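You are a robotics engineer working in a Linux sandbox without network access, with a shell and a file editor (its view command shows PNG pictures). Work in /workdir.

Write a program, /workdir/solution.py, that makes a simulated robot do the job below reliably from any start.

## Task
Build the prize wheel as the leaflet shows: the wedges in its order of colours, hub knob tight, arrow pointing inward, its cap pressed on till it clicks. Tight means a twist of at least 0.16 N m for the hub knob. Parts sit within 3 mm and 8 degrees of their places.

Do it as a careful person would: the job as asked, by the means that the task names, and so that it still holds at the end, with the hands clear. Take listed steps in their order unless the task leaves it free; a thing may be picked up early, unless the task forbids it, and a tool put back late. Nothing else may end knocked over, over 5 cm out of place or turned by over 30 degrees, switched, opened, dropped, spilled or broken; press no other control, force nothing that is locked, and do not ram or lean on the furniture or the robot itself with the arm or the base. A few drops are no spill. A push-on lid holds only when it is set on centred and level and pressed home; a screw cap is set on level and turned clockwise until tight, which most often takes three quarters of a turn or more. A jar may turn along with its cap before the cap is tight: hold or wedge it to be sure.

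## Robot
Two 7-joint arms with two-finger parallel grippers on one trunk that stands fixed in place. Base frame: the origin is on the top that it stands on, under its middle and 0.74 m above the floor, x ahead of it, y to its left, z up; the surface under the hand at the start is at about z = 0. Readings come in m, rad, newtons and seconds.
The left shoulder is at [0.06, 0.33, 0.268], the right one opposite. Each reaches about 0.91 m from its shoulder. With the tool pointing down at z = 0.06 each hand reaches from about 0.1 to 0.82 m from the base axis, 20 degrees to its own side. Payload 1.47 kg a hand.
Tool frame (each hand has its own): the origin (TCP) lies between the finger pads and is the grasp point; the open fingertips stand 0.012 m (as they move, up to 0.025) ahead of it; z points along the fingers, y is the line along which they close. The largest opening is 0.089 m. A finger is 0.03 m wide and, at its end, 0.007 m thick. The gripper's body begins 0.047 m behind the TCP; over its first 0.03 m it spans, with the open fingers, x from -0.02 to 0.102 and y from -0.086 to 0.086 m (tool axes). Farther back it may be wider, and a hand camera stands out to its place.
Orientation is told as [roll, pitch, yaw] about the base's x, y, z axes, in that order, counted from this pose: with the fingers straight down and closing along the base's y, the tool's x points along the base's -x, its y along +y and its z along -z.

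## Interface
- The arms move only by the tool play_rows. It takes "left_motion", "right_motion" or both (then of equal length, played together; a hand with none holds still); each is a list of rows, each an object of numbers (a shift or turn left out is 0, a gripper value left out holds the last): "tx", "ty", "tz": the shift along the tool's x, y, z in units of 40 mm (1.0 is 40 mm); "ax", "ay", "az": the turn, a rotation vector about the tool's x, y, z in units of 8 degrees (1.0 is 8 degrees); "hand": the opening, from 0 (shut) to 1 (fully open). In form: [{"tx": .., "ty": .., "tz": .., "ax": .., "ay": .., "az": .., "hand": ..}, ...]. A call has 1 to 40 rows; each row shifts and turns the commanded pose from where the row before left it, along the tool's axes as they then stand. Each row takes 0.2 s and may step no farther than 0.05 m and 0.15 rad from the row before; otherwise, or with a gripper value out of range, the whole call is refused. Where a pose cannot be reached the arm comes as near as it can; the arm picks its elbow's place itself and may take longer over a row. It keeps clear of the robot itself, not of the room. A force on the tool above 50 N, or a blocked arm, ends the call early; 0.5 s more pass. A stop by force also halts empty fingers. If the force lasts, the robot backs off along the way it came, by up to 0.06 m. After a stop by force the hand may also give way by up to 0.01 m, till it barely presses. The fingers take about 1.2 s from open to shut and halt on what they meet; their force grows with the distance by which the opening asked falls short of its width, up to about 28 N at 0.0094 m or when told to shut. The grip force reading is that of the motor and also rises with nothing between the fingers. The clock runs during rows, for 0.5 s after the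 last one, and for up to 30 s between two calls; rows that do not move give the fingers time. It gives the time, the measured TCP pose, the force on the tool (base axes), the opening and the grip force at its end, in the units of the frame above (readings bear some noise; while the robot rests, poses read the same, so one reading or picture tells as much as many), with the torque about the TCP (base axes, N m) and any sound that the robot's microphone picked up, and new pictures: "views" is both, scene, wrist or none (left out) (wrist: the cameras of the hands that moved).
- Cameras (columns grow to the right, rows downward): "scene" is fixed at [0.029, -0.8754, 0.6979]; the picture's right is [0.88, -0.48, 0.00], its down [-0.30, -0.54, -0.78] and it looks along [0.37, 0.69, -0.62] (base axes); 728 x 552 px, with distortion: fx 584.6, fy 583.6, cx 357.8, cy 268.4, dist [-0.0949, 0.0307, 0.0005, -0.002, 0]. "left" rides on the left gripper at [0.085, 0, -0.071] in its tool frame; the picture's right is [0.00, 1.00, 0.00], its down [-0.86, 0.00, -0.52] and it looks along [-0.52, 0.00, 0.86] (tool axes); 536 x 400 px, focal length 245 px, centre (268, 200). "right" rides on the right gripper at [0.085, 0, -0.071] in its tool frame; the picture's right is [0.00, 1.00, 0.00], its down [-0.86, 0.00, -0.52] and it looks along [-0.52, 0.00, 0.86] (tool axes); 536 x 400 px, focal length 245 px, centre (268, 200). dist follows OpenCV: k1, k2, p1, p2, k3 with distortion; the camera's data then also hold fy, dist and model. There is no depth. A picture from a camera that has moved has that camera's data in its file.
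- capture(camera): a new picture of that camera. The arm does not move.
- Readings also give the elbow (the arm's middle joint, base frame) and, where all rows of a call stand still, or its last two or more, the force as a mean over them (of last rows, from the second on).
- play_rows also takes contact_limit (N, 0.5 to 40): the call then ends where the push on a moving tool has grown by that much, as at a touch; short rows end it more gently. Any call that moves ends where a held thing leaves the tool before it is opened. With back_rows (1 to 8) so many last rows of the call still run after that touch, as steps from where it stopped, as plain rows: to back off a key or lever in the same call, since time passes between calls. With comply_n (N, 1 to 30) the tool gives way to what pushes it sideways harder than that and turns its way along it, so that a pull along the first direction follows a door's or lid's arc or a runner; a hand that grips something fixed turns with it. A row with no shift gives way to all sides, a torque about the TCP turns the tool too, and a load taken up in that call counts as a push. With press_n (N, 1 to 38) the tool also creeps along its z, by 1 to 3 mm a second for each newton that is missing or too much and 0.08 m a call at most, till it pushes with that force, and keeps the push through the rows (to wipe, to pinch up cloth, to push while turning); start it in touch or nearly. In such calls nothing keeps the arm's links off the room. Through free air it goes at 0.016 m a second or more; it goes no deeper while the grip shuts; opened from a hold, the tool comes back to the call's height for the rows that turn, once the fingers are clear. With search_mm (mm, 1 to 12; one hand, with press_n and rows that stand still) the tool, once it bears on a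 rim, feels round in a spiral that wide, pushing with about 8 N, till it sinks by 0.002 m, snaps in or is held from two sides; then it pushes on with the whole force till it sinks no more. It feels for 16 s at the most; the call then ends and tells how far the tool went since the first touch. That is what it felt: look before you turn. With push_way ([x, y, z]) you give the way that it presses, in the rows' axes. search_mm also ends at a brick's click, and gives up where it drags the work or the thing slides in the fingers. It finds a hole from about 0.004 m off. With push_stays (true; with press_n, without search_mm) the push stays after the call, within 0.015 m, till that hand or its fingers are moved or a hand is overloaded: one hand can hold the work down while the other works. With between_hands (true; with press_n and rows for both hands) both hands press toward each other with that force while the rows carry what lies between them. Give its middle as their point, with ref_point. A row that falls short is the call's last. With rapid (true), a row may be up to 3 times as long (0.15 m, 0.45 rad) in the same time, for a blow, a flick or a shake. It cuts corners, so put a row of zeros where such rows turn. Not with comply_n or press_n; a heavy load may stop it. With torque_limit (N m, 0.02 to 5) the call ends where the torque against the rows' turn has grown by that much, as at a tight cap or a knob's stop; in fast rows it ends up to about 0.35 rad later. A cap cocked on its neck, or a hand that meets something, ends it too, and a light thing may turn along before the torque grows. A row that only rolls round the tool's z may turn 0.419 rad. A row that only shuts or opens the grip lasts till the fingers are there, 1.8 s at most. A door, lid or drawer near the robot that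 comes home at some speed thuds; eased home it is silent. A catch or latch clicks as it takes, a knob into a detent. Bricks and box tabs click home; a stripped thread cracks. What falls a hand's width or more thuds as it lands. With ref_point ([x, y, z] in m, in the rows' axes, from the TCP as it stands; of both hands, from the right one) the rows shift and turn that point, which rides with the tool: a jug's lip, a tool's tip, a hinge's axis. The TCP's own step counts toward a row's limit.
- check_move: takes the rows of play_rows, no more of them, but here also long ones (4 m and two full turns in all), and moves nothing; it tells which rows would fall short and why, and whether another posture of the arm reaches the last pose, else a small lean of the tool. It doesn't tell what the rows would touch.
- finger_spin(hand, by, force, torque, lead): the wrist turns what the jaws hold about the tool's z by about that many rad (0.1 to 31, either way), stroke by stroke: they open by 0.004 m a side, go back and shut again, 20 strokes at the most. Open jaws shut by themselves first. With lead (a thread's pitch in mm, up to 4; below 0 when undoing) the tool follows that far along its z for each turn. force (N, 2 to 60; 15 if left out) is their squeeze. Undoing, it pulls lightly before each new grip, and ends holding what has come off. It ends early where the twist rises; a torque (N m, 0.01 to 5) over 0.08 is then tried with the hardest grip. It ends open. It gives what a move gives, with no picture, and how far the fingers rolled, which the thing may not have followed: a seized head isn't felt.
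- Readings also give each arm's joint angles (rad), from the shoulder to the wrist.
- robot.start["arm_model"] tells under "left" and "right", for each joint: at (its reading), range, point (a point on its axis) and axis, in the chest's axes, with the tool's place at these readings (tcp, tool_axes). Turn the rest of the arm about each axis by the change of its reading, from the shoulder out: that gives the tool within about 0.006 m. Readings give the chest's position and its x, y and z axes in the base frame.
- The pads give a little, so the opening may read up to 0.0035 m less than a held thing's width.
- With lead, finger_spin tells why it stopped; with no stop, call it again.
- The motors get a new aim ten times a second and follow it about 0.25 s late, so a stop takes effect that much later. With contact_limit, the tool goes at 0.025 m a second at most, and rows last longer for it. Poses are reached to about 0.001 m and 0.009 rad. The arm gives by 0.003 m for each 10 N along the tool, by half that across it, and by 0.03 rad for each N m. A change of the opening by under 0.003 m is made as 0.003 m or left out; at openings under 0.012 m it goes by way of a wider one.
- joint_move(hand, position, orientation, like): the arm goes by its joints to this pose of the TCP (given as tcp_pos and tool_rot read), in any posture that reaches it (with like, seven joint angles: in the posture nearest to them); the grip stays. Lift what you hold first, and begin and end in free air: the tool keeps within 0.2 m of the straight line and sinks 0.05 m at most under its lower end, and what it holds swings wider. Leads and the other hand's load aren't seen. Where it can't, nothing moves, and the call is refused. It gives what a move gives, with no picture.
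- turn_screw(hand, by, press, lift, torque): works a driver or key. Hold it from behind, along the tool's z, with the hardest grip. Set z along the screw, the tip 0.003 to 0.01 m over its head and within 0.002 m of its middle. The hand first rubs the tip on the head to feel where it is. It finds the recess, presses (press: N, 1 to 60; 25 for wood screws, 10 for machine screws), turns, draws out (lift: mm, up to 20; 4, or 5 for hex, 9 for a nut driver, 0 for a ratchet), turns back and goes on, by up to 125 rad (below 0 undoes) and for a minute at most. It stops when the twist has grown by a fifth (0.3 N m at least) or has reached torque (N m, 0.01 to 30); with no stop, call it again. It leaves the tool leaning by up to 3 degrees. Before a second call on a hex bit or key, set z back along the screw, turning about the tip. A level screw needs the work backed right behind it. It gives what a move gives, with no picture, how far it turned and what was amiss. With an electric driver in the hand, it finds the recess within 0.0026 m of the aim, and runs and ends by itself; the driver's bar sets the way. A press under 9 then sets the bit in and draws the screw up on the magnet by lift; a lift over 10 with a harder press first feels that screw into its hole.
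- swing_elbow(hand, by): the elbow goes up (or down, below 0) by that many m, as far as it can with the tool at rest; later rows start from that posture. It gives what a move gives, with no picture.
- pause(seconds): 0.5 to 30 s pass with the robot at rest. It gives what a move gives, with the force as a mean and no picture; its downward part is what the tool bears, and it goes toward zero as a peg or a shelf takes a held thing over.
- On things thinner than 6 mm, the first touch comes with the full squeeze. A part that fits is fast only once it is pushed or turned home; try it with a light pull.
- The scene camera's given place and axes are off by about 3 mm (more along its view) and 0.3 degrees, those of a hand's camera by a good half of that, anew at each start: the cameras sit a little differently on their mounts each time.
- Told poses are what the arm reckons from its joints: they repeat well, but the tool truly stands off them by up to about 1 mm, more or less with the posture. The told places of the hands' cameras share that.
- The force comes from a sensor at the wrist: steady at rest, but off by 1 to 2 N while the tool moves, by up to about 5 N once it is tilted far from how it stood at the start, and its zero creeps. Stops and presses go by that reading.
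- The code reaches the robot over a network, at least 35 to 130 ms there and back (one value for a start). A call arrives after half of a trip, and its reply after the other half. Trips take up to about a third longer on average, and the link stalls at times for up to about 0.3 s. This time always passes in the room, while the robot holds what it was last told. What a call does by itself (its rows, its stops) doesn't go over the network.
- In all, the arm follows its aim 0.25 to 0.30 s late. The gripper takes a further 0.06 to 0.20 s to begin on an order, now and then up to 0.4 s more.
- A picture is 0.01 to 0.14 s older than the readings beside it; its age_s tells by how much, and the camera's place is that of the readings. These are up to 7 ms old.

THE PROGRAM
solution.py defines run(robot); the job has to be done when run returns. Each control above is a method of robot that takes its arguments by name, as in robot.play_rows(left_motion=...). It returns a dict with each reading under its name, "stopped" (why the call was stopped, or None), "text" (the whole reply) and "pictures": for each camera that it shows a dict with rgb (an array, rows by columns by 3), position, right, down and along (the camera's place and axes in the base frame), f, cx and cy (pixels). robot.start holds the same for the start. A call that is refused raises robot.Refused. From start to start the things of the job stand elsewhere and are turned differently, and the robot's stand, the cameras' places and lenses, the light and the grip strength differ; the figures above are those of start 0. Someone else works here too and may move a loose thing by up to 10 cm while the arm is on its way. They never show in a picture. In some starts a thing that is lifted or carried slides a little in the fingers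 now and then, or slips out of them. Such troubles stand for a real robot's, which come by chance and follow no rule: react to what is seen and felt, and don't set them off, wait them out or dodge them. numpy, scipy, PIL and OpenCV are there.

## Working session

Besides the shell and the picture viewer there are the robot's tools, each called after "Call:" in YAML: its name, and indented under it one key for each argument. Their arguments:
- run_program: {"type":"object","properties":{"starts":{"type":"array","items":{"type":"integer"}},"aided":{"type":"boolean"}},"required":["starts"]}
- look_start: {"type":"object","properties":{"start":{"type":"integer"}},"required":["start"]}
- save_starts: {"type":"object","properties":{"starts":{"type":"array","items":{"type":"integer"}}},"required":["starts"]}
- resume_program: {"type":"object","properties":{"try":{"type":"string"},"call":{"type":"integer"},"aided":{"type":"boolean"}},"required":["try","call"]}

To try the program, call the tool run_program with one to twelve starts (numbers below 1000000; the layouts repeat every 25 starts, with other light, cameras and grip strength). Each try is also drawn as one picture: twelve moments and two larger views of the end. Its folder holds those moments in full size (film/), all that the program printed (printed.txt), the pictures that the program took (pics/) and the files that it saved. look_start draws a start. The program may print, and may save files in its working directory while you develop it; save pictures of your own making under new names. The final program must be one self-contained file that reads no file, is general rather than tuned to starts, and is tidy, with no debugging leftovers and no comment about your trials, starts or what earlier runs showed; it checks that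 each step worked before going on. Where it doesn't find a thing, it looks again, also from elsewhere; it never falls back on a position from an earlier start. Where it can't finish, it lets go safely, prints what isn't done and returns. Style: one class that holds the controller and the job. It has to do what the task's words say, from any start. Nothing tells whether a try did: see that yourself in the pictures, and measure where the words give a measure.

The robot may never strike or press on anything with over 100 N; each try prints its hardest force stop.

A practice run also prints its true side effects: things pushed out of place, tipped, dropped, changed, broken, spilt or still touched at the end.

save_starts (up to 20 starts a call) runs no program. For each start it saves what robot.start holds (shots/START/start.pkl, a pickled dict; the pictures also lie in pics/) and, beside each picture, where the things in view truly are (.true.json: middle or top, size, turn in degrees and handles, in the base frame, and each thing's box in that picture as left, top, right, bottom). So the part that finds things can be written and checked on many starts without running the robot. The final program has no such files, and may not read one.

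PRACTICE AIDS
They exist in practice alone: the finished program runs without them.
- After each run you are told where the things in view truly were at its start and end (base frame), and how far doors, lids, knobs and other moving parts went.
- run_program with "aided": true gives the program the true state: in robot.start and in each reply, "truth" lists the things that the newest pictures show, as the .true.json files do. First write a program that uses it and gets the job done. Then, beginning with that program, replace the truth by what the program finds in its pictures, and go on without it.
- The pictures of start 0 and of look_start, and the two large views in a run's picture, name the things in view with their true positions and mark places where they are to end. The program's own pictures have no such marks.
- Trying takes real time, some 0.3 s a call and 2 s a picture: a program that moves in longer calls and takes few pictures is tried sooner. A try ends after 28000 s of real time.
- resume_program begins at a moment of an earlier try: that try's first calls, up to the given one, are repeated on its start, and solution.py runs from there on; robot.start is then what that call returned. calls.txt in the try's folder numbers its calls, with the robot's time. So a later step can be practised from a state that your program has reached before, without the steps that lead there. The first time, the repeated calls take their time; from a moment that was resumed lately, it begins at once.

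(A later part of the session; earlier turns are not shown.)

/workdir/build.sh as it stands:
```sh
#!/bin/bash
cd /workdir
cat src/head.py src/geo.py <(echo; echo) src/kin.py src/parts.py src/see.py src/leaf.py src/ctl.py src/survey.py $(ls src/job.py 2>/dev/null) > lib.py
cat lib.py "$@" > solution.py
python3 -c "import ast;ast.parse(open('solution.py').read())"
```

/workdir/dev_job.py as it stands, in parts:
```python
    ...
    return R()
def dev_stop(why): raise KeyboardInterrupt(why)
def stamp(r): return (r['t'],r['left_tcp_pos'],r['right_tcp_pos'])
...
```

```bash
cd /workdir && sed 's/  */ /g' runs/019_start27/out.txt | cut -c1-200
```

```text
t=608.4 c1 post left 0.09 direct lean 0.0 yaw 0.0
 seen 0.9 [ -1.3 2.5 -0. 0. -0. 158. ]
 at grasp 0.87 [ 513.4 138.7 -0.3 0. -0. 1483.8] [ 0.5 -0.4 0. -2. -2. 14.8] 
 fits [0.86 0.79] [ 0.2 0.3 -0. -1.7 -0.3 10.8] [ 0.1 0.2 -0. -2.1 -0.2 7.2]
 in hand 0.86 [ 0.2 0.3 -0. -1.7 -0.3 10.8] 0.016 
 sight base 0.83 [ 0.2 -1. -0.1 -0.2 -0.2 -0.3] -0.1
 socket 0.93 [ 0. -0. 0. 0. 0. 1.3] 114
 fits [0.77 0.79] [-0. -0.1 0. -1.5 0.1 6.6] [-0. -0.1 -0. -1.4 0.2 8. ]
 in hand 0.77 [-0. -0.1 0. -1.5 0.1 6.6] 0.016 
 lower 0 [ 0.2 -0.1 17.3 -2.1 3.7 3.7] [0.6, 0.2, 0.5] [0.04, 0.04, 0.02] stopped in row 6
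 fits [0.88 0.95] [ 0.6 0. -0. 0.1 -0.3 -0.4] [ 0.1 -0. 0.8 0.2 -0.5 -1.1]
 in hand 0.88 [ 0.6 0. -0. 0.1 -0.3 -0.4] 0.016 
 firmly [ 1.3 0.2 16.3 0. 3.4 3.3] [0.7, 0.2, 0.3] 
 push [-0.6 0.2 12.4] -1.0 [0.8, 0.2, -0.1] 0.0 
 push [0.2 0.2 0.4] -1.0 [0.1, 0.1, 0.4] 0.0 
 push [ 0.7 -0.7 -0.3] -1.0 [0.4, 1.4, 5.8] 0.0 
 sight base 0.69 [-0.5 0.4 0.1 0.1 0.1 8.1] 0.0
t=647.1 c29 arrow right 0.44 direct lean 0.0 yaw -3.14
 seen 1.0 [-1.1 0.2 -0.1 -0. 0. 10. ]
 at grasp 0.67 [ 231. -544.6 -0.2 -0. 0. -868.4] [ 0.8 -0.3 -0.7 -2. 5. 6.2] 
 fits [0.68 0.69] [ 0.6 -0.1 -0. 0. 0.1 2.2] [ 0.2 -0.1 -0.5 0.1 0.5 2.1]
 in hand 0.68 [ 0.6 -0.1 -0. 0. 0.1 2.2] 0.0198 
 sight base 0.85 [-0.3 1.6 -0. -0. -0. -7.6] -0.0
 socket 0.83 [-0.9 0.3 0.1 -0. -0. -0.7] 109
 fits [0.63 0.63] [-0. -0.1 -0. -0.2 0. 3.5] [-0. -0.1 -0.1 -0.2 0. 2.3]
 in hand 0.63 [-0. -0.1 -0. -0.2 0. 3.5] 0.0198 
 lower 0 [-0.3 -0.2 0.3 -0.2 2.1 4.7] [-0.6, 0.3, 0.9] [-0.01, -0.11, 0.01] stopped in row 1
 sight base 0.96 [-1. -0.4 -0. 0. 0. -1. ] -0.0
t=675.6 c46 cap right 1.71 direct lean -0.2 yaw 1.57
 seen 1.0 [ -0.5 2.1 0. 0. -0. -79.5]
 at grasp 0.5 [ 697.3 -394.6 0.1 0. -0. 619.2] [ 0.5 0.4 0.3 -0.1 1. -0.5] 
 fits [0.61 0.46] [-0.1 0.6 -0. -0.1 -0. -2.9] [ 0. 0. 0.8 -0. -0. -1. ]
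 in hand 0.61 [-0.1 0.6 -0. -0.1 -0. -2.9] 0.0198 
 sight base 0.78 [ 0.3 0.3 0.1 -0. -0. -0.4] 0.0
 socket 0.74 [ 0.1 0.1 0. -0. -0. -1.1] 84
 fits [0.67 0.67] [ 0. 0.3 -0. -0. 0. 0.8] [-0. 0. -0.2 -0. -0. 0.3]
 in hand 0.67 [ 0. 0.3 -0. -0. 0. 0.8] 0.0198 
 lower 0 [ 0. 0.2 2. -0.1 1.9 3.2] [-0.8, 0.2, 1.1] [-0.02, -0.14, 0.02] stopped in row 1
 fits [0.63 0.63] [-0. -0.2 0. 0. 0. 4.4] [-0. 0. 0.2 -0. 0.1 6.5]
 in hand 0.63 [-0. -0.2 0. 0. 0. 4.4] 0.0198 
 firmly [ 1.4 -0.3 1.5 -0.1 -2.9 8.6] [-1.7, -0.5, 10.0] 
 push [1.7 0.4 2.8] -1.0 [-1.9, 0.0, 8.5] 0.0 
 push [1.9 0.9 2.5] -1.0 [-2.3, -0.6, 15.8] 0.0 
 push [1.6 0.5 1.2] -1.0 [-2.8, -0.7, 21.2] 0.0 snap
 sight base 0.93 [-0. 0.1 -0. 0. -0. 1.5] 0.0
```

View /workdir/runs/019_start27/film.png

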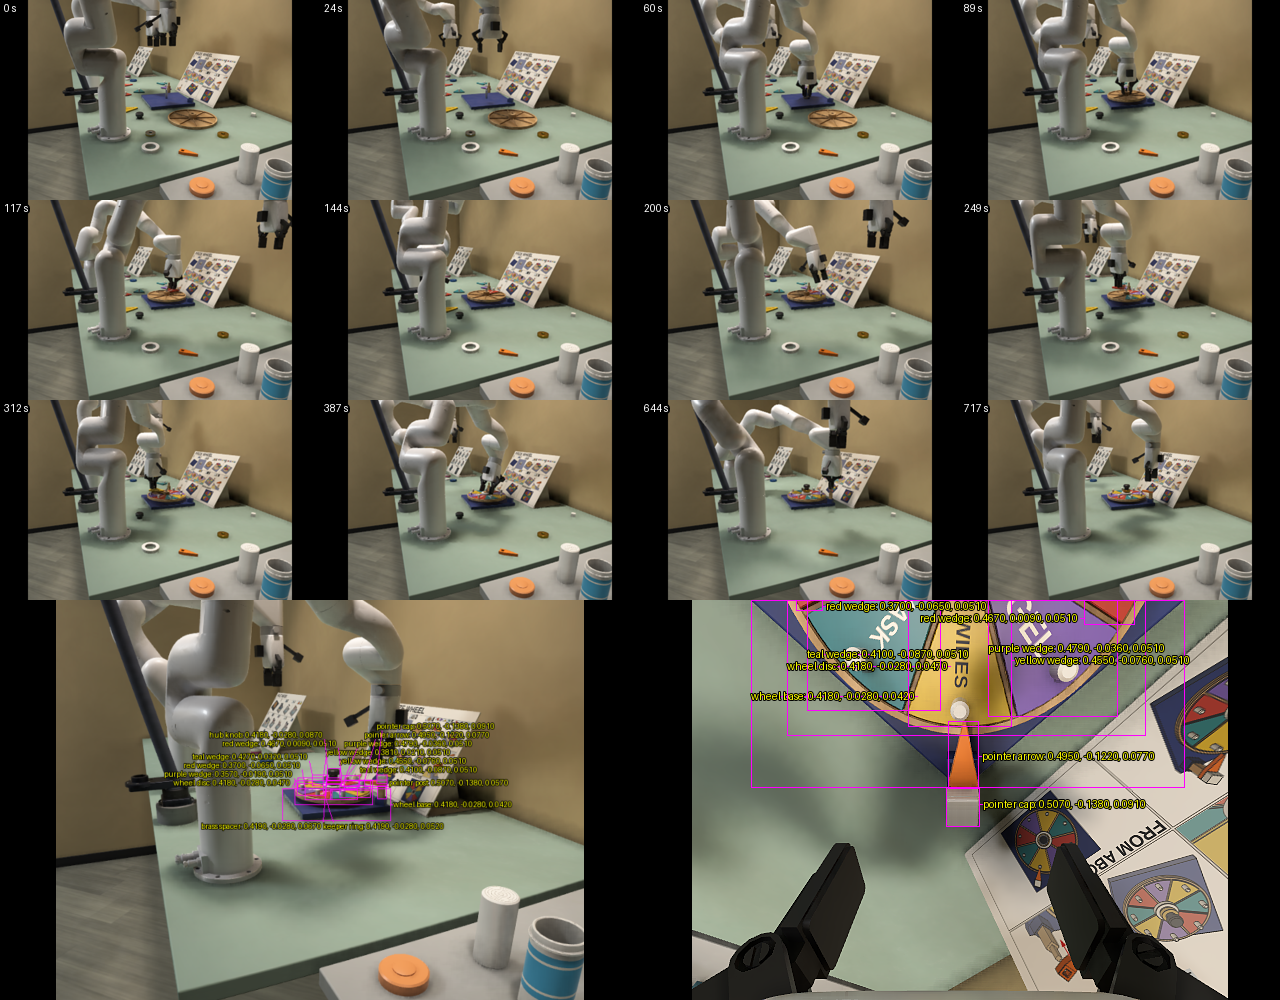

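```bash
cd /workdir && python - <<'E'
s=open('dev_job.py').read()
s=s.replace("def dev_stop(why): raise KeyboardInterrupt(why)","STOPS=[]\ndef dev_stop(why):\n    print('SETBACK',why,len(LOG));STOPS.append(why)\n    if len(STOPS)>2 or 'lost' in why or 'sit' in why: raise KeyboardInterrupt(why)")
open('dev_job.py','w').write(s)
E
./build.sh dev_job.py
```

```text
(no output)
```

Call:
run_program:
  starts: [26,38,55,57,33,35]

```text
start 26: the program ran to its end; ended at 876 s after 401 calls; force stops 0; side effects: none; picture: runs/020_start26/film.png
truly, at the start (base frame, m): wheel base middle [0.284, -0.379, 0.042], turned 89.0 degrees; thrust bearing middle [0.092, -0.527, 0.006], turned 171.0 degrees; wheel disc middle [0.381, -0.692, 0.015], turned 3.0 degrees; teal wedge middle [0.29, -0.178, 0.013], turned -32.0 degrees; yellow wedge middle [0.152, 0.12, 0.013], turned -79.0 degrees; purple wedge middle [0.414, -0.088, 0.013], turned 9.0 degrees; red wedge middle [0.465, -0.34, 0.013], turned 179.0 degrees; teal wedge middle [0.473, 0.062, 0.013], turned -105.0 degrees; yellow wedge middle [0.152, -0.146, 0.013], turned 25.0 degrees; purple wedge middle [0.626, -0.076, 0.013], turned 165.0 degrees; red wedge middle [0.321, 0.081, 0.013], turned -16.0 degrees; keeper ring middle [0.066, -0.831, 0.006], turned -107.0 degrees; brass spacer middle [0.047, -0.675, 0.005], turned 169.0 degrees; pointer post middle [0.451, -0.172, 0.037], turned -115.0 degrees; pointer arrow middle [0.385, -0.89, 0.005], turned 101.0 degrees; hub knob middle [0.676, -0.713, 0.014], turned 118.0 degrees
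truly, at the end (base frame, m): wheel base middle [0.284, -0.379, 0.042], turned 89.0 degrees; wheel disc middle [0.284, -0.379, 0.047], turned 88.0 degrees; teal wedge middle [0.287, -0.318, 0.051], turned 88.0 degrees; yellow wedge middle [0.326, -0.424, 0.051], turned -47.0 degrees; purple wedge middle [0.224, -0.376, 0.051], turned 178.0 degrees; red wedge middle [0.24, -0.419, 0.051], turned -137.0 degrees; teal wedge middle [0.282, -0.439, 0.051], turned -93.0 degrees; yellow wedge middle [0.244, -0.334, 0.051], turned 133.0 degrees; purple wedge middle [0.346, -0.381, 0.051], turned -2.0 degrees; red wedge middle [0.33, -0.337, 0.051], turned 42.0 degrees; keeper ring middle [0.285, -0.378, 0.052], turned -20.0 degrees; brass spacer middle [0.284, -0.379, 0.067], turned -82.0 degrees; pointer post middle [0.186, -0.276, 0.057], turned 43.0 degrees; pointer arrow middle [0.2, -0.291, 0.077], turned 133.0 degrees; hub knob middle [0.284, -0.379, 0.087], turned 145.0 degrees; pointer cap middle [0.186, -0.276, 0.091], turned -136.0 degrees
wall 2533 cpu 85 built 17

start 38: the program ran to its end; ended at 671 s after 290 calls; force stops 0; side effects: none; picture: runs/020_start38/film.png
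truly, at the start (base frame, m): wheel base middle [0.398, -0.216, 0.042], turned -89.0 degrees; thrust bearing middle [0.196, -0.289, 0.006], turned -47.0 degrees; wheel disc middle [0.428, -0.481, 0.015], turned -81.0 degrees; teal wedge middle [0.445, -0.023, 0.013], turned -90.0 degrees; yellow wedge middle [0.194, 0.287, 0.013], turned -163.0 degrees; purple wedge middle [0.505, 0.077, 0.013], turned 3.0 degrees; red wedge middle [0.141, -0.009, 0.013], turned 88.0 degrees; teal wedge middle [0.583, 0.218, 0.013], turned 96.0 degrees; yellow wedge middle [0.204, -0.13, 0.013], turned 63.0 degrees; purple wedge middle [0.317, 0.099, 0.013], turned 161.0 degrees; red wedge middle [0.341, 0.219, 0.013], turned 138.0 degrees; keeper ring middle [0.413, -0.652, 0.006], turned -90.0 degrees; brass spacer middle [0.209, -0.671, 0.005], turned -169.0 degrees; pointer post middle [0.507, -0.005, 0.037], turned -74.0 degrees; pointer arrow middle [0.126, -0.41, 0.005], turned 43.0 degrees; hub knob middle [0.606, -0.742, 0.014], turned -72.0 degrees
truly, at the end (base frame, m): wheel base middle [0.397, -0.212, 0.042], turned -89.0 degrees; wheel disc middle [0.397, -0.213, 0.047], turned -47.0 degrees; teal wedge middle [0.395, -0.273, 0.051], turned -91.0 degrees; yellow wedge middle [0.355, -0.168, 0.051], turned 134.0 degrees; purple wedge middle [0.457, -0.215, 0.051], turned -2.0 degrees; red wedge middle [0.352, -0.254, 0.051], turned -136.0 degrees; teal wedge middle [0.399, -0.153, 0.051], turned 89.0 degrees; yellow wedge middle [0.438, -0.257, 0.051], turned -47.0 degrees; purple wedge middle [0.336, -0.211, 0.051], turned 179.0 degrees; red wedge middle [0.441, -0.171, 0.051], turned 43.0 degrees; pointer post middle [0.498, -0.312, 0.057], turned -134.0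 degrees; pointer arrow middle [0.126, -0.41, 0.005], turned 43.0 degrees; pointer cap middle [0.392, -0.744, 0.008], turned -156.0 degrees; pad retainer middle [0.414, 0.41, 0.007], turned 180.0 degrees; pad retainer middle [0.284, 0.41, 0.007], turned 180.0 degrees
wall 1949 cpu 42 built 15 raise RuntimeError(f"the {kind} is out of reach")
RuntimeError: the arrow is out of reach

start 55: the program ran to its end; ended at 730 s after 328 calls; force stops 0; side effects: none; picture: runs/020_start55/film.png
truly, at the start (base frame, m): wheel base middle [0.406, 0.075, 0.042], turned -96.0 degrees; thrust bearing middle [0.171, -0.087, 0.006], turned -142.0 degrees; wheel disc middle [0.444, -0.2, 0.015], turned -80.0 degrees; teal wedge middle [0.397, 0.267, 0.013], turned 0.0 degrees; yellow wedge middle [0.29, 0.529, 0.013], turned 142.0 degrees; purple wedge middle [0.394, 0.409, 0.013], turned 15.0 degrees; red wedge middle [0.166, 0.208, 0.013], turned -172.0 degrees; teal wedge middle [0.624, 0.542, 0.013], turned 21.0 degrees; yellow wedge middle [0.219, 0.321, 0.013], turned 105.0 degrees; purple wedge middle [0.453, 0.52, 0.013], turned -171.0 degrees; red wedge middle [0.6, 0.366, 0.013], turned -113.0 degrees; keeper ring middle [0.142, 0.044, 0.006], turned -114.0 degrees; brass spacer middle [0.165, -0.308, 0.005], turned -115.0 degrees; pointer post middle [0.409, 0.336, 0.037], turned -82.0 degrees; pointer arrow middle [0.436, -0.407, 0.005], turned -165.0 degrees; hub knob middle [0.354, -0.38, 0.014], turned -16.0 degrees
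truly, at the end (base frame, m): wheel base middle [0.405, 0.074, 0.042], turned -96.0 degrees; wheel disc middle [0.405, 0.074, 0.047], turned -98.0 degrees; teal wedge middle [0.397, 0.013, 0.051], turned -98.0 degrees; yellow wedge middle [0.368, 0.122, 0.051], turned 128.0 degrees; purple wedge middle [0.465, 0.066, 0.051], turned -7.0 degrees; red wedge middle [0.454, 0.11, 0.051], turned 37.0 degrees; teal wedge middle [0.413, 0.134, 0.051], turned 82.0 degrees; yellow wedge middle [0.442, 0.025, 0.051], turned -53.0 degrees; purple wedge middle [0.345, 0.082, 0.051], turned 173.0 degrees; red wedge middle [0.357, 0.037, 0.051], turned -143.0 degrees; keeper ring middle [0.406, 0.073, 0.052], turned -8.0 degrees; brass spacer middle [0.406, 0.074, 0.067], turned 126.0 degrees; pointer post middle [0.494, -0.035, 0.057], turned -141.0 degrees; pointer arrow middle [0.482, -0.02, 0.077], turned -52.0 degrees; hub knob middle [0.405, 0.074, 0.087], turned 30.0 degrees; pointer cap middle [0.494, -0.035, 0.091], turned 129.0 degrees
wall 2134 cpu 43 built 17

start 57: the program ran to its end; ended at 992 s after 544 calls; force stops 0; side effects: none; picture: runs/020_start57/film.png
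truly, at the start (base frame, m): wheel base middle [0.406, 0.074, 0.042], turned -93.0 degrees; thrust bearing middle [0.256, -0.341, 0.006], turned 157.0 degrees; wheel disc middle [0.412, -0.221, 0.015], turned -88.0 degrees; teal wedge middle [0.272, 0.277, 0.013], turned 4.0 degrees; yellow wedge middle [0.154, 0.432, 0.013], turned 107.0 degrees; purple wedge middle [0.529, 0.348, 0.013], turned -177.0 degrees; red wedge middle [0.211, 0.099, 0.013], turned 57.0 degrees; teal wedge middle [0.612, 0.478, 0.013], turned -177.0 degrees; yellow wedge middle [0.356, 0.503, 0.013], turned 69.0 degrees; purple wedge middle [0.392, 0.294, 0.013], turned 171.0 degrees; red wedge middle [0.468, 0.502, 0.013], turned -107.0 degrees; keeper ring middle [0.291, -0.437, 0.006], turned -143.0 degrees; brass spacer middle [0.469, -0.448, 0.005], turned 162.0 degrees; pointer post middle [0.482, 0.244, 0.037], turned -64.0 degrees; pointer arrow middle [0.223, -0.139, 0.005], turned 1.0 degrees; hub knob middle [0.613, -0.425, 0.014], turned 0.0 degrees
truly, at the end (base frame, m): wheel base middle [0.405, 0.071, 0.042], turned -93.0 degrees; wheel disc middle [0.405, 0.071, 0.047], turned -50.0 degrees; teal wedge middle [0.399, 0.011, 0.051], turned -95.0 degrees; yellow wedge middle [0.366, 0.117, 0.051], turned 130.0 degrees; purple wedge middle [0.465, 0.065, 0.051], turned -5.0 degrees; red wedge middle [0.358, 0.032, 0.051], turned -140.0 degrees; teal wedge middle [0.41, 0.131, 0.051], turned 85.0 degrees; yellow wedge middle [0.444, 0.024, 0.051], turned -50.0 degrees; purple wedge middle [0.344, 0.077, 0.051], turned 175.0 degrees; red wedge middle [0.452, 0.11, 0.051], turned 40.0 degrees; keeper ring middle [0.405, 0.071, 0.052], turned -81.0 degrees; brass spacer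 middle [0.405, 0.071, 0.067], turned -136.0 degrees; pointer post middle [0.499, -0.035, 0.057], turned -48.0 degrees; pointer arrow middle [0.485, -0.02, 0.077], turned -48.0 degrees; hub knob middle [0.405, 0.071, 0.087], turned 4.0 degrees; pointer cap middle [0.499, -0.035, 0.091], turned 42.0 degrees
wall 3385 cpu 50 built 17

start 33: the program ran to its end; ended at 1008 s after 543 calls; force stops 0; side effects: none; picture: runs/020_start33/film.png
truly, at the start (base frame, m): wheel base middle [0.433, 0.178, 0.042], turned -89.0 degrees; thrust bearing middle [0.095, -0.06, 0.006], turned 0.0 degrees; wheel disc middle [0.426, -0.12, 0.015], turned -82.0 degrees; teal wedge middle [0.39, 0.365, 0.013], turned -3.0 degrees; yellow wedge middle [0.319, 0.679, 0.013], turned -70.0 degrees; purple wedge middle [0.51, 0.455, 0.013], turned -177.0 degrees; red wedge middle [0.184, 0.531, 0.013], turned -19.0 degrees; teal wedge middle [0.495, 0.588, 0.013], turned 158.0 degrees; yellow wedge middle [0.246, 0.384, 0.013], turned -161.0 degrees; purple wedge middle [0.404, 0.483, 0.013], turned 177.0 degrees; red wedge middle [0.301, 0.558, 0.013], turned 2.0 degrees; keeper ring middle [0.183, 0.264, 0.006], turned 80.0 degrees; pointer post middle [0.524, 0.327, 0.037], turned -73.0 degrees; pointer arrow middle [0.478, -0.307, 0.005], turned -89.0 degrees; hub knob middle [0.151, -0.176, 0.014], turned -109.0 degrees; pointer cap middle [0.664, -0.233, 0.008], turned 173.0 degrees
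truly, at the end (base frame, m): wheel base middle [0.433, 0.178, 0.042], turned -89.0 degrees; wheel disc middle [0.434, 0.178, 0.047], turned -45.0 degrees; teal wedge middle [0.433, 0.117, 0.051], turned -89.0 degrees; yellow wedge middle [0.476, 0.135, 0.051], turned -45.0 degrees; purple wedge middle [0.372, 0.178, 0.051], turned -179.0 degrees; red wedge middle [0.477, 0.221, 0.051], turned 45.0 degrees; teal wedge middle [0.433, 0.239, 0.051], turned 90.0 degrees; yellow wedge middle [0.39, 0.222, 0.051], turned 135.0 degrees; purple wedge middle [0.494, 0.178, 0.051], turned 1.0 degrees; red wedge middle [0.391, 0.135, 0.051], turned -135.0 degrees; keeper ring middle [0.434, 0.179, 0.052], turned 35.0 degrees; brass spacer middle [0.434, 0.178, 0.067], turned 100.0 degrees; pointer post middle [0.535, 0.08, 0.057], turned -134.0 degrees; pointer arrow middle [0.521, 0.094, 0.077], turned -44.0 degrees; hub knob middle [0.433, 0.178, 0.087], turned -77.0 degrees; pointer cap middle [0.535, 0.08, 0.091], turned -134.0 degrees
wall 3407 cpu 55 built 17

start 35: the program ran to its end; ended at 745 s after 325 calls; force stops 0; side effects: none; picture: runs/020_start35/film.png
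truly, at the start (base frame, m): wheel base middle [0.411, 0.022, 0.042], turned -86.0 degrees; thrust bearing middle [0.162, -0.209, 0.006], turned -18.0 degrees; wheel disc middle [0.434, -0.272, 0.015], turned -77.0 degrees; teal wedge middle [0.176, 0.253, 0.013], turned 76.0 degrees; yellow wedge middle [0.235, 0.511, 0.013], turned 50.0 degrees; purple wedge middle [0.653, 0.327, 0.013], turned -9.0 degrees; red wedge middle [0.367, 0.227, 0.013], turned 72.0 degrees; teal wedge middle [0.64, 0.44, 0.013], turned -157.0 degrees; yellow wedge middle [0.18, 0.11, 0.013], turned 23.0 degrees; purple wedge middle [0.502, 0.293, 0.013], turned -64.0 degrees; red wedge middle [0.42, 0.452, 0.013], turned 118.0 degrees; keeper ring middle [0.152, -0.097, 0.006], turned 55.0 degrees; brass spacer middle [0.259, -0.45, 0.005], turned 13.0 degrees; pointer post middle [0.523, 0.199, 0.037], turned -65.0 degrees; pointer arrow middle [0.233, -0.307, 0.005], turned 180.0 degrees; hub knob middle [0.375, -0.487, 0.014], turned 88.0 degrees
truly, at the end (base frame, m): wheel base middle [0.411, 0.022, 0.042], turned -86.0 degrees; wheel disc middle [0.411, 0.022, 0.047], turned -42.0 degrees; teal wedge middle [0.415, -0.039, 0.051], turned -87.0 degrees; yellow wedge middle [0.457, -0.019, 0.051], turned -42.0 degrees; purple wedge middle [0.351, 0.018, 0.051], turned -177.0 degrees; red wedge middle [0.451, 0.067, 0.051], turned 48.0 degrees; teal wedge middle [0.408, 0.083, 0.051], turned 93.0 degrees; yellow wedge middle [0.366, 0.063, 0.051], turned 139.0 degrees; purple wedge middle [0.472, 0.025, 0.051], turned 4.0 degrees; red wedge middle [0.371, -0.024, 0.051], turned -132.0 degrees; keeper ring middle [0.412, 0.022, 0.052], turned 14.0 degrees; brass spacer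 middle [0.411, 0.022, 0.067], turned 39.0 degrees; pointer post middle [0.518, -0.07, 0.057], turned -131.0 degrees; pointer arrow middle [0.503, -0.057, 0.077], turned -41.0 degrees; hub knob middle [0.411, 0.022, 0.087], turned -170.0 degrees; pointer cap middle [0.518, -0.07, 0.091], turned 139.0 degrees
wall 2152 cpu 42 built 17
```

```bash
cd /workdir; for r in 26 38 55 57 33 35; do echo == $r; grep -n 'LOST\|SLID\|SETBACK\|REFUSED\|STOPPED\|RELAY\|looked for\|SPUN\|WIDTH\|lower [1-9]\|Error' runs/020_start$r/out.txt | grep -v finger_spin | sed 's/  */ /g' | cut -c1-150 | head -40; done
```

```text
== 26
23:STOPPED 35 play_rows stopped in row 3 (right hand): the held thing left the tool; the commanded pose is now the measured one
37: in hand 0.7 [ 0.4 -0.4 -1.6 0.6 1.1 5.2] 0.0328 SLID
78:STOPPED 123 play_rows stopped in row 5 (left hand): the held thing left the tool; the commanded pose is now the measured one
79: LOST teal [ 466.9 34.9 130.7 -2817. -1389.7 -1.4] 
109: in hand 0.79 [ -0.3 0. 1.9 106.4 -30.5 -0.8] 0.0121 SLID
117: in hand 0.77 [ -2.2 0.8 -0.1 62.3 144.8 -39.7] 0.0121 SLID
120: in hand 0.91 [ 1.8 -0.5 0.7 -57.1 -160.8 44.6] 0.0121 SLID
126: lower 1 [ 0.2 -0.5 0.8 -4.4 0. 7.5] [-0.8, -0.6, -0.5] [0.13, -0.07, 0.03] stopped in row 8
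128: looked for teal []
129: looked for teal [np.float64(0.85)]
171: lower 1 [-0.7 0.3 8.3 3.9 -1.5 -1.4] [-1.9, -1.5, -0.9] [0.14, -0.11, 0.02] stopped in row 1
176:t=459.4 c258 knob right 4.15 RELAY lean -0.2 yaw -0.39
180: in hand 0.69 [-0. 0. 1.5 0.2 -0.2 -0. ] 0.0356 SLID
202:REFUSED joint_move left [ 0.188 -0.275 0.156] [1.2 0.46 0.09 1.7 0.37 0.86 1.82] it found no way there; nothing moved
203:REFUSED joint_move left [ 0.188 -0.275 0.156] [1.2 0.46 0.09 1.7 0.37 0.86 1.82] it found no way there; nothing moved
204:REFUSED joint_move left [ 0.188 -0.275 0.156] [1.2 0.46 0.09 1.7 0.37 0.86 1.82] it found no way there; nothing moved
205:REFUSED joint_move left [ 0.188 -0.275 0.196] [1.2 0.42 0.08 1.65 0.35 0.95 1.85] it found no way there; nothing moved
206:REFUSED joint_move left [ 0.188 -0.275 0.196] [1.2 0.42 0.08 1.65 0.35 0.95 1.85] it found no way there; nothing moved
207:REFUSED joint_move left [ 0.188 -0.275 0.196] [1.2 0.42 0.08 1.65 0.35 0.95 1.85] it found no way there; nothing moved
208:SETBACK not inserted 315
232: lower 1 [ 1.2 -0. 0.2 2.6 -0.9 1.7] [-2.0, -2.5, 0.6] [-0.03, 0.09, 0.0] stopped in row 1
== 38
24:STOPPED 44 play_rows stopped in row 3 (left hand): the held thing left the tool; the commanded pose is now the measured one
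177:t=661.1 c279 arrow right 18.38 RELAY lean 1.0 yaw -3.14
178:REFUSED joint_move right [ 0.153 -0.385 0.123] [ 2.61 0.48 -2.2 2.88 -0.1 1.46 2.62] it found no way there; nothing moved
179:REFUSED joint_move right [ 0.153 -0.385 0.123] [ 2.61 0.48 -2.2 2.88 -0.1 1.46 2.62] it found no way there; nothing moved
180:REFUSED joint_move right [ 0.177 -0.371 0.107] [ 2.1 0.31 -1.75 2.73 -0.11 1.44 2.6 ] it found no way there; nothing moved
181:REFUSED joint_move right [ 0.153 -0.385 0.098] [ 2.44 0.42 -2.02 2.89 -0.08 1.35 2.65] it found no way there; nothing moved
182:REFUSED joint_move right [ 0.178 -0.365 0.093] [ 2.01 0.28 -1.66 2.74 -0.1 1.39 2.61] it found no way there; nothing moved
183:REFUSED joint_move right [ 0.178 -0.365 0.093] [ 2.01 0.28 -1.66 2.74 -0.1 1.39 2.61] it found no way there; nothing moved
184:REFUSED joint_move right [ 0.153 -0.385 0.078] [ 2.23 0.4 -1.79 2.89 -0.04 1.27 2.65] it found no way there; nothing moved
185:REFUSED joint_move right [ 0.172 -0.368 0.083] [ 2.02 0.32 -1.65 2.78 -0.06 1.33 2.61] it found no way there; nothing moved
186:REFUSED joint_move right [ 0.184 -0.36 0.087] [ 1.92 0.28 -1.57 2.72 -0.07 1.37 2.58] it found no way there; nothing moved
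195: raise RuntimeError(f"the {kind} is out of reach")
196:RuntimeError: the arrow is out of reach
== 55
24:STOPPED 44 play_rows stopped in row 3 (right hand): the held thing left the tool; the commanded pose is now the measured one
37:REFUSED joint_move right [0.135 0.204 0.133] [1.3 0.33 0.07 1.91 0.23 0.91 1.47] it found no way there; nothing moved
38:REFUSED joint_move right [0.135 0.204 0.133] [1.3 0.33 0.07 1.91 0.23 0.91 1.47] it found no way there; nothing moved
39:REFUSED joint_move right [0.135 0.204 0.133] [1.3 0.33 0.07 1.91 0.23 0.91 1.47] it found no way there; nothing moved
40:REFUSED joint_move right [0.135 0.204 0.108] [1.36 0.37 0. 1.93 0.27 0.85 1.43] it found no way there; nothing moved
41:REFUSED joint_move right [0.135 0.204 0.108] [1.36 0.37 0. 1.93 0.27 0.85 1.43] it found no way there; nothing moved
42:REFUSED joint_move right [0.151 0.203 0.126] [1.28 0.35 0.05 1.91 0.24 0.89 1.43] it found no way there; nothing moved
== 57
24:STOPPED 36 play_rows stopped in row 3 (right hand): the held thing left the tool; the commanded pose is now the measured one
61:REFUSED joint_move left [0.472 0.296 0.353] [-1.03 -0.11 0.99 1.72 0.17 1.67 -0.26] it found no way there; nothing moved
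193: lower 1 [ 0.2 -1. 21.4 -6.7 2. 1.8] [-0.8, 0.5, 0.9] [-0.1, -0.11, 0.0] stopped in row 5
197: lower 2 [-0.9 -0.4 21.1 2.4 1.9 1.8] [-1.0, 0.1, 0.8] [-0.03, -0.15, 0.01] stopped in row 5
201: lower 3 [ 0.3 -0.8 21.3 -1.5 -6.9 -0.8] [-0.8, 0.0, 0.8] [-0.02, -0.1, 0.0] stopped in row 5
205: lower 4 [-0.3 0.3 21.2 -3.4 -4.9 2.8] [-0.8, 0.1, 1.0] [-0.04, -0.12, 0.0] stopped in row 5
209: lower 5 [-0.6 -0.8 21.1 -3.2 4.2 3.1] [-0.8, 0.3, 0.7] [-0.06, -0.11, 0.0] stopped in row 5
213: lower 6 [-1.7 -0.8 21. 0.9 4.2 5.1] [-1.0, 0.1, 1.1] [-0.04, -0.14, 0.01] stopped in row 5
217: lower 7 [ 1.5 -0.5 21. 1. 4.2 1.9] [-0.8, 0.2, 1.2] [-0.06, -0.11, -0.01] stopped in row 5
221: lower 8 [-1.7 0.7 21.4 4. -4.7 -1.5] [-0.9, 0.0, 0.8] [-0.03, -0.13, 0.01] stopped in row 5
225: lower 9 [ 1. -0.9 21.2 -0.8 -2.8 -3. ] [-1.0, 0.2, 1.2] [-0.06, -0.13, 0.01] stopped in row 5
229: lower 10 [-0.8 -0.9 20.9 2.3 -2.8 -2.5] [-0.9, 0.2, 1.1] [-0.05, -0.13, 0.02] stopped in row 5
233: lower 11 [ 0.8 0.3 21. -2.6 -0.9 -3.4] [-0.6, 0.1, 0.9] [-0.03, -0.09, 0.01] stopped in row 5
237: lower 12 [-2.1 -0.3 20.9 -0.5 -0.9 -1.4] [-0.8, 0.0, 0.9] [-0.02, -0.12, 0.01] stopped in row 5
241: lower 13 [ 2.7 -0.7 21.1 -2.4 -1.1 -3.5] [-0.7, 0.2, 0.9] [-0.06, -0.11, 0.01] stopped in row 5
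245:SETBACK not inserted 363
265: lower 1 [-0.2 -0.8 20.8 -0.6 -3.6 1.8] [-0.9, 0.1, 1.2] [-0.05, -0.13, -0.01] stopped in row 5
269: lower 2 [-0.6 -0.2 20.6 -0.5 5.2 -7.6] [-0.6, 0.1, 0.8] [-0.02, -0.09, 0.0] stopped in row 5
273: lower 3 [ 0.8 -0.2 20.8 1.6 -4. 2.7] [-0.8, 0.0, 0.6] [-0.03, -0.12, 0.0] stopped in row 5
277: lower 4 [-0.6 -0.2 20.9 -5.3 -4. 4.7] [-0.8, -0.1, 0.7] [-0.02, -0.1, -0.02] stopped in row 5
281: lower 5 [ 0.1 -1.7 20.9 0.8 4.9 3.1] [-1.0, 0.0, 0.9] [-0.03, -0.13, 0.0] stopped in row 5
285: lower 6 [-2.3 -0.5 20.7 4. 1.8 5. ] [-1.0, 0.1, 0.8] [-0.03, -0.14, 0.0] stopped in row 4
289: lower 7 [ 2.3 -0.3 20.9 -0.9 0.5 3.6] [-1.0, 0.2, 0.7] [-0.06, -0.15, 0.0] stopped in row 5
293: lower 8 [-0.7 0.3 20.8 -5.9 -7.4 -0.7] [-0.9, 0.1, 0.6] [-0.05, -0.13, 0.0] stopped in row 6
297: lower 9 [ 1.3 -1.8 20.9 4.3 -4.6 -0.8] [-1.0, 0.2, 0.9] [-0.07, -0.14, 0.0] stopped in row 5
301: lower 10 [-0.7 -1.1 20.7 0.5 4.4 1.6] [-0.8, 0.2, 0.9] [-0.05, -0.12, 0.0] stopped in row 5
305: lower 11 [ 0.7 0.8 20.9 0.7 4.2 2.4] [-1.0, 0.1, 0.6] [-0.03, -0.15, 0.0] stopped in row 4
309: lower 12 [-2. -0.4 20.9 2.7 2. 0.7] [-0.7, 0.2, 1.1] [-0.03, -0.12, 0.01] stopped in row 5
313: lower 13 [ 2.4 -0.5 21. -0.2 0.8 -0.7] [-0.9, 0.1, 0.8] [-0.02, -0.14, 0.0] stopped in row 5
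317:SETBACK not inserted 480
== 33
7: in hand 0.58 [ 0.1 0. -1.2 -0.1 0. -0. ] 0.0369 SLID
25:STOPPED 43 play_rows stopped in row 3 (right hand): the held thing left the tool; the commanded pose is now the measured one
63: in hand 0.85 [ -0.9 0.3 -0.6 48. 73.5 -10. ] 0.012 SLID
190: lower 1 [-0.5 -1.3 20.3 -0.2 1.3 -2. ] [-0.3, -0.7, 1.8] [0.09, -0.01, -0.02] stopped in row 6
194: lower 2 [-0.7 -0.7 20.3 -4.2 -1.6 -1.4] [-0.4, -0.6, 1.8] [0.08, -0.01, 0.0] stopped in row 5
198: lower 3 [ 1.4 -0.1 20.1 -2.1 -3.3 -0.9] [-0.4, -0.6, 1.8] [0.08, -0.03, 0.0] stopped in row 5
202: lower 4 [ 0.4 -0.1 20. 4.6 4. -2.7] [0.1, -0.4, 1.8] [0.03, 0.04, 0.0] stopped in row 6
206: lower 5 [ 0.1 -1.6 20.3 6.7 0.4 -3.6] [-0.2, -0.5, 1.5] [0.07, -0.01, 0.0] stopped in row 5
210: lower 6 [-1.4 -1.2 20.4 -0.5 5.3 -5.4] [-0.4, -0.6, 1.7] [0.08, -0.03, 0.0] stopped in row 6
214: lower 7 [ 2.1 -0.4 20.2 -2.3 -2.3 -5.2] [-0.1, -0.7, 1.6] [0.08, 0.02, 0.0] stopped in row 6
218: lower 8 [ 0.2 0.1 20.4 -6.4 -1.3 3.2] [-0.1, -0.6, 1.5] [0.06, 0.0, 0.0] stopped in row 5
222: lower 9 [ 1.4 -0.6 20.1 -4.3 -4. 3.8] [-0.4, -0.6, 1.5] [0.07, -0.04, -0.01] stopped in row 5
226: lower 10 [-0.2 -1.6 20.2 5.5 1.6 4.1] [-0.3, -0.5, 1.5] [0.06, -0.04, -0.01] stopped in row 6
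230: lower 11 [ 1.3 0. 20.1 0.5 0.6 -2.4] [-0.4, -0.5, 1.8] [0.06, -0.02, -0.01] stopped in row 6
234: lower 12 [-1.9 -0.2 20.1 0.5 1. -1.1] [-0.1, -0.7, 1.6] [0.07, 0.02, -0.01] stopped in row 5
238: lower 13 [ 2.5 -0.8 20.1 2.4 4.4 7.1] [-0.3, -0.5, 1.5] [0.07, -0.03, -0.01] stopped in row 6
242:SETBACK not inserted 353
262: lower 1 [-0.2 0.3 21.1 -1. 1.2 3.2] [0.0, -0.7, 1.8] [0.06, 0.02, -0.01] stopped in row 6
266: lower 2 [-0.8 -0.3 21.2 3. -1.5 3.4] [-0.3, -0.2, 1.5] [0.02, -0.02, -0.02] stopped in row 5
270: lower 3 [ 1.2 -0.1 21.1 -2. -1.2 -4.3] [-0.1, -0.8, 1.5] [0.07, 0.01, -0.03] stopped in row 5
274: lower 4 [ 0.2 -0.3 21.2 0.9 7.8 0.7] [-0.2, -0.4, 1.8] [0.03, 0.01, -0.02] stopped in row 5
278: lower 5 [-0.3 -1.4 21.1 2. 2. -1.9] [-0.3, -0.6, 1.9] [0.05, -0.01, -0.02] stopped in row 5
282: lower 6 [-1.6 -0.7 20.9 -3. 2. -3. ] [-0.4, -0.7, 2.1] [0.08, -0.01, -0.02] stopped in row 6
286: lower 7 [ 1.4 -0.6 20.9 -2. -0.1 -4.2] [0.2, -0.8, 2.0] [0.08, 0.05, -0.02] stopped in row 5
290: lower 8 [-0.8 0.8 20.9 -1.1 -3.3 -6.8] [-0.3, -1.2, 2.1] [0.16, -0.03, -0.01] stopped in row 5
294: lower 9 [ 1. -0.6 20.8 2.9 6. 0.3] [-0.3, -0.5, 2.1] [0.08, -0.04, 0.0] stopped in row 5
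298: lower 10 [-0.5 -1.9 21.1 -1. -3.1 0.4] [-0.1, -0.7, 1.8] [0.07, 0.03, -0.02] stopped in row 6
302: lower 11 [ 1.3 0.2 20.9 2.9 4.9 0. ] [-0.1, -0.6, 1.6] [0.08, 0.0, -0.02] stopped in row 5
306: lower 12 [-2.4 -0.9 20.8 -4. 4.9 1.3] [0.1, -0.5, 1.8] [0.03, 0.02, -0.02] stopped in row 5
310: lower 13 [ 1.7 -0.5 20.8 -1. -7.2 -4.7] [0.1, -0.6, 1.6] [0.07, 0.03, -0.02] stopped in row 5
314:SETBACK not inserted 460
== 35
4:REFUSED joint_move left [ 0.16 -0.21 0.124] [1.31 0.31 0.03 1.98 0.24 0.75 1.95] it found no way there; nothing moved
5:REFUSED joint_move left [ 0.16 -0.21 0.124] [1.31 0.31 0.03 1.98 0.24 0.75 1.95] it found no way there; nothing moved
6:REFUSED joint_move left [ 0.16 -0.21 0.124] [1.31 0.31 0.03 1.98 0.24 0.75 1.95] it found no way there; nothing moved
26:STOPPED 45 play_rows stopped in row 3 (left hand): the held thing left the tool; the commanded pose is now the measured one
183: lower 1 [ 0.6 0.2 17.3 3.1 -1.9 -3.2] [-0.3, 0.1, -0.1] [0.07, -0.05, -0.02] stopped in row 6
```

```bash
cd /workdir && sed -n '178,196p;246,264p;318,345p' runs/020_start57/out.txt | grep -v fits | sed 's/  */ /g' | cut -c1-170; echo; sed -n '176,190p;315,345p' runs/020_start33/out.txt | grep -v fits | sed 's/  */ /g' | cut -c1-170
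```

```text
t=630.7 c263 arrow right 0.44 direct lean 0.0 yaw 0.0
 seen 0.95 [-0.4 0.6 -0.1 -0. 0. -0.6]
 at grasp 0.84 [ 242.6 -138.4 -0.3 0. -0. -3125.9] [ 0.4 -0.4 -0.4 2. 4. -6.9] 
 in hand 0.83 [-0.2 -0.3 -0.1 0.1 0.4 -5.2] 0.02 
 sight base 0.5 [-2.6 3.6 -0.1 -0. -0.1 -1. ] -0.1
 socket 0.4 [ 2.1 -0.2 0. -0. 0. -1.9] 142
 in hand 0.79 [ 0.3 -0.1 -0. 0.1 0.2 3.1] 0.02 
 lower 0 [-0.2 -0.9 21.4 2.1 1.5 -2.6] [-0.8, 0.2, 0.9] [-0.06, -0.13, 0.0] stopped in row 5
 in hand 0.83 [ 0. 0. -0. 0.1 0.2 1.4] 0.02 
 firmly [-0.2 -2.1 21.3 2.2 1.7 -1.1] [-1.1, 0.7, 1.2] 
 in hand 0.85 [ 0. -0.1 -0. 0.1 0.3 2.9] 0.02 
 lower 1 [ 0.2 -1. 21.4 -6.7 2. 1.8] [-0.8, 0.5, 0.9] [-0.1, -0.11, 0.0] stopped in row 5
 in hand 0.87 [-0. 0. -0. 0.1 -0.1 0. ] 0.02 
 firmly [ 0.2 -1.7 21.4 -6.6 2. 1.8] [-0.9, 0.0, 1.1] 
 in hand 0.86 [ 0.7 0.6 -0. -0. 0.7 -15.5] 0.02 
 put down [ 508.3 -149.4 -0.7 -1.4 1. 1567. ]
socket votes [0.24, 0.21, 0.19, 0.64]
t=785.2 c386 arrow right 0.44 direct lean 0.0 yaw 0.0
 seen 0.98 [-0.8 -0.4 -0. 0. -0. 5.3]
 at grasp 0.76 [ 508.6 -150.3 -0.2 0. 0. 1569.2] [-0.1 -0. 0.5 3. 2. 2.2] 
 in hand 0.86 [ 0.4 -0.2 0. 0.1 0.1 -4.8] 0.02 
 sight base 0.49 [-2.5 3.5 -0.1 -0.1 -0.1 -2.6] -0.1
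 socket 0.38 [ 1.6 2.2 -0. -0. -0. 1.3] 144
 in hand 0.86 [ 0.4 -0.2 0. 0.2 0.2 5.7] 0.02 
 lower 0 [-0.1 -0.7 20.9 -3.9 -1.7 1.9] [-0.9, -0.2, 0.8] [-0.01, -0.12, 0.0] stopped in row 5
 in hand 0.87 [ 0. 0. 0. 0.1 -0.1 1.7] 0.02 
 firmly [ -0.2 -2.1 20.9 -10.8 -1.8 3.6] [-0.9, 0.2, 0.9] 
 in hand 0.86 [ 0. 0. -0. 0.1 0.2 -0.8] 0.02 
 in hand 0.77 [ 0.5 0.6 0. -0.1 0.3 -12.5] 0.02 
 put down [ 508.1 -149.1 -0.7 1.4 1.8 1569.5]
socket votes [0.17, 0.19, 0.28, 0.71]
t=929.5 c501 arrow right 0.44 direct lean 0.0 yaw 0.0
 seen 0.99 [-0.6 -0.2 -0.1 0. 0. 1.7]
 at grasp 0.82 [ 508.3 -149.6 -0.4 -0. 0. 1571.9] [-0.2 -0.1 -0. -7. -3. 0.9] 
 in hand 0.7 [-0.6 -0.1 -0.1 0. 0.4 1.3] 0.02 
 sight base 0.66 [ 0.7 -0.7 0.2 -0.1 -0. 0.2] 0.1
 socket 0.77 [-0.3 -0.3 -0.1 0. -0. -1.3] 145
 in hand 0.82 [ 0.4 -0.4 -0. 0.1 0.4 9.8] 0.02 
 lower 0 [ 0. -0.7 -0. 0. 0.9 1.6] [-0.8, 0.2, 0.8] [-0.04, -0.15, 0.01] stopped in row 1
 sight base 0.6 [-0.4 -2.3 -0.1 0.1 0. 12.4] 0.0
t=954.5 c517 cap right 1.29 direct lean 0.0 yaw 0.0
 seen 0.95 [ 0.3 0.7 0. -0. 0. 146.5]
 at grasp 0.83 [ 590.6 -194.5 0.2 -0. -0. 904.4] [ 0.2 -0.5 -0.4 -4. -2. -6.6] 
 in hand 0.56 [-0. 0. 0. 0. -0. -1.6] 0.02 
 sight base 0.6 [ -2.8 0.2 -0.3 0. -0. -16.3] -0.3
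 socket 0.84 [-3.2 -0.4 -0.1 -0. -0. 1.6] 112
 in hand 0.56 [-0.1 -0. 0. -0. -0. 2.3] 0.02 
 lower 0 [-0.5 -0.3 2.4 5. -0.1 5.7] [-0.7, 0.3, 1.1] [-0.06, -0.14, 0.0] stopped in row 1
 in hand 0.56 [ 0. 0. 0. -0. -0. 2.8] 0.02 
 firmly [-0.6 -1.4 2.1 -0. 1.9 7.5] [-1.8, -0.3, 9.2] 

 seen 1.0 [ 0.7 -0.3 -0.1 -0. 0. 1.5]
 at grasp 0.89 [ 479.1 -326.8 -0.3 -0. 0. 1590.4] [-0.2 -1. -0.5 4. 2. 0.4] 
 in hand 0.64 [ 0.9 -0. 0.1 -0. 0.2 7.8] 0.0201 
 sight base 0.46 [-3.8 3.6 -0. -0.1 -0. -3.2] -0.0
 socket 0.36 [ 0.5 -0.4 0. 0. 0. -0.9] 143
 in hand 0.65 [ 0.6 -0. 0.1 0. 0.2 -23.7] 0.0201 
 lower 0 [ 0.2 -0.7 20.5 -0.1 0.5 1.9] [-0.4, -0.4, 1.7] [0.05, -0.04, -0.01] stopped in row 6
 in hand 0.7 [ -0.2 0.5 -0. -0.1 0.3 -11.4] 0.0201 
 firmly [ 0.2 0.1 20.5 -0.2 0.8 -9.6] [-0.2, -0.3, 2.0] 
 in hand 0.68 [ 0.2 0. -0. -0.1 0.5 -1.4] 0.0201 
 lower 1 [-0.5 -1.3 20.3 -0.2 1.3 -2. ] [-0.3, -0.7, 1.8] [0.09, -0.01, -0.02] stopped in row 6
 in hand 0.79 [ 0.2 0. 0. -0. -0.4 1.1] 0.0201 
 put down [ 458.5 -50.7 -0.7 0.7 -2.1 1574.8]
socket votes [0.19, 0.08, 0.2, 0.75]
t=936.8 c496 arrow left 0.48 direct lean 0.0 yaw 0.0
 seen 0.98 [-1.9 0.2 -0. 0. -0. -4.5]
 at grasp 0.76 [ 458.2 -52.8 -0.2 0. 0. 1569.2] [-0.5 -0.4 -0.7 -0. -2. -3.8] 
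 in hand 0.72 [ 0.4 0. -0. 0. 0.3 -2.8] 0.0201 
 sight base 0.6 [ -3.1 0.1 0.2 0.1 0.1 -16.5] -0.2
 socket 0.61 [-2. -0.4 0. 0. -0. -0.2] 149
 in hand 0.79 [ 0.3 -0.1 -0.1 0. 0.6 -0.2] 0.0201 
 lower 0 [ 0.4 -0.7 0.4 0.1 2.8 3.9] [-0.2, -0.2, 0.7] [0.04, 0.0, -0.01] stopped in row 1
 sight base 0.67 [ 1. -3.2 0.2 -0.1 -0.1 25.9] 0.0
t=964.2 c513 cap right 1.0 direct lean 0.0 yaw -3.14
 seen 0.96 [-0.3 0.5 -0. -0. -0. -5.3]
 at grasp 0.78 [ 664.3 -233.2 0. 0. -0. 1448.9] [-0.7 0.3 0.5 3. -2. 9.3] 
 in hand 0.42 [ 0.2 0. -0. 0. 0. 0.6] 0.0201 
 sight base 0.94 [-1.3 1.5 -0. -0. 0. -8.2] -0.0
 socket 0.82 [-0.7 -0. 0.1 0. -0. 0.7] 68
 in hand 0.5 [ 0.1 -0. 0. 0. 0. 0.4] 0.0201 
 lower 0 [-0.2 -1.6 10. -4. -0.9 -3.1] [-0.1, -0.8, 2.0] [0.11, 0.04, -0.02] stopped in row 7
 in hand 0.5 [-0.2 -0. 0. 0. -0. 0.3] 0.0201 
 firmly [-0.8 -2. 1.9 -7. 7.1 -2.8] [-1.7, -1.2, 9.0] 
 push [1.4 1. 2.4] -1.0 [-0.7, -1.4, 7.1] 0.0 
 push [0.9 1.5 2.3] -1.0 [-0.6, -1.8, 13.3] 0.0 
 push [1.2 1.1 2.1] -1.0 [-1.1, -1.5, 19.3] 0.0 
```

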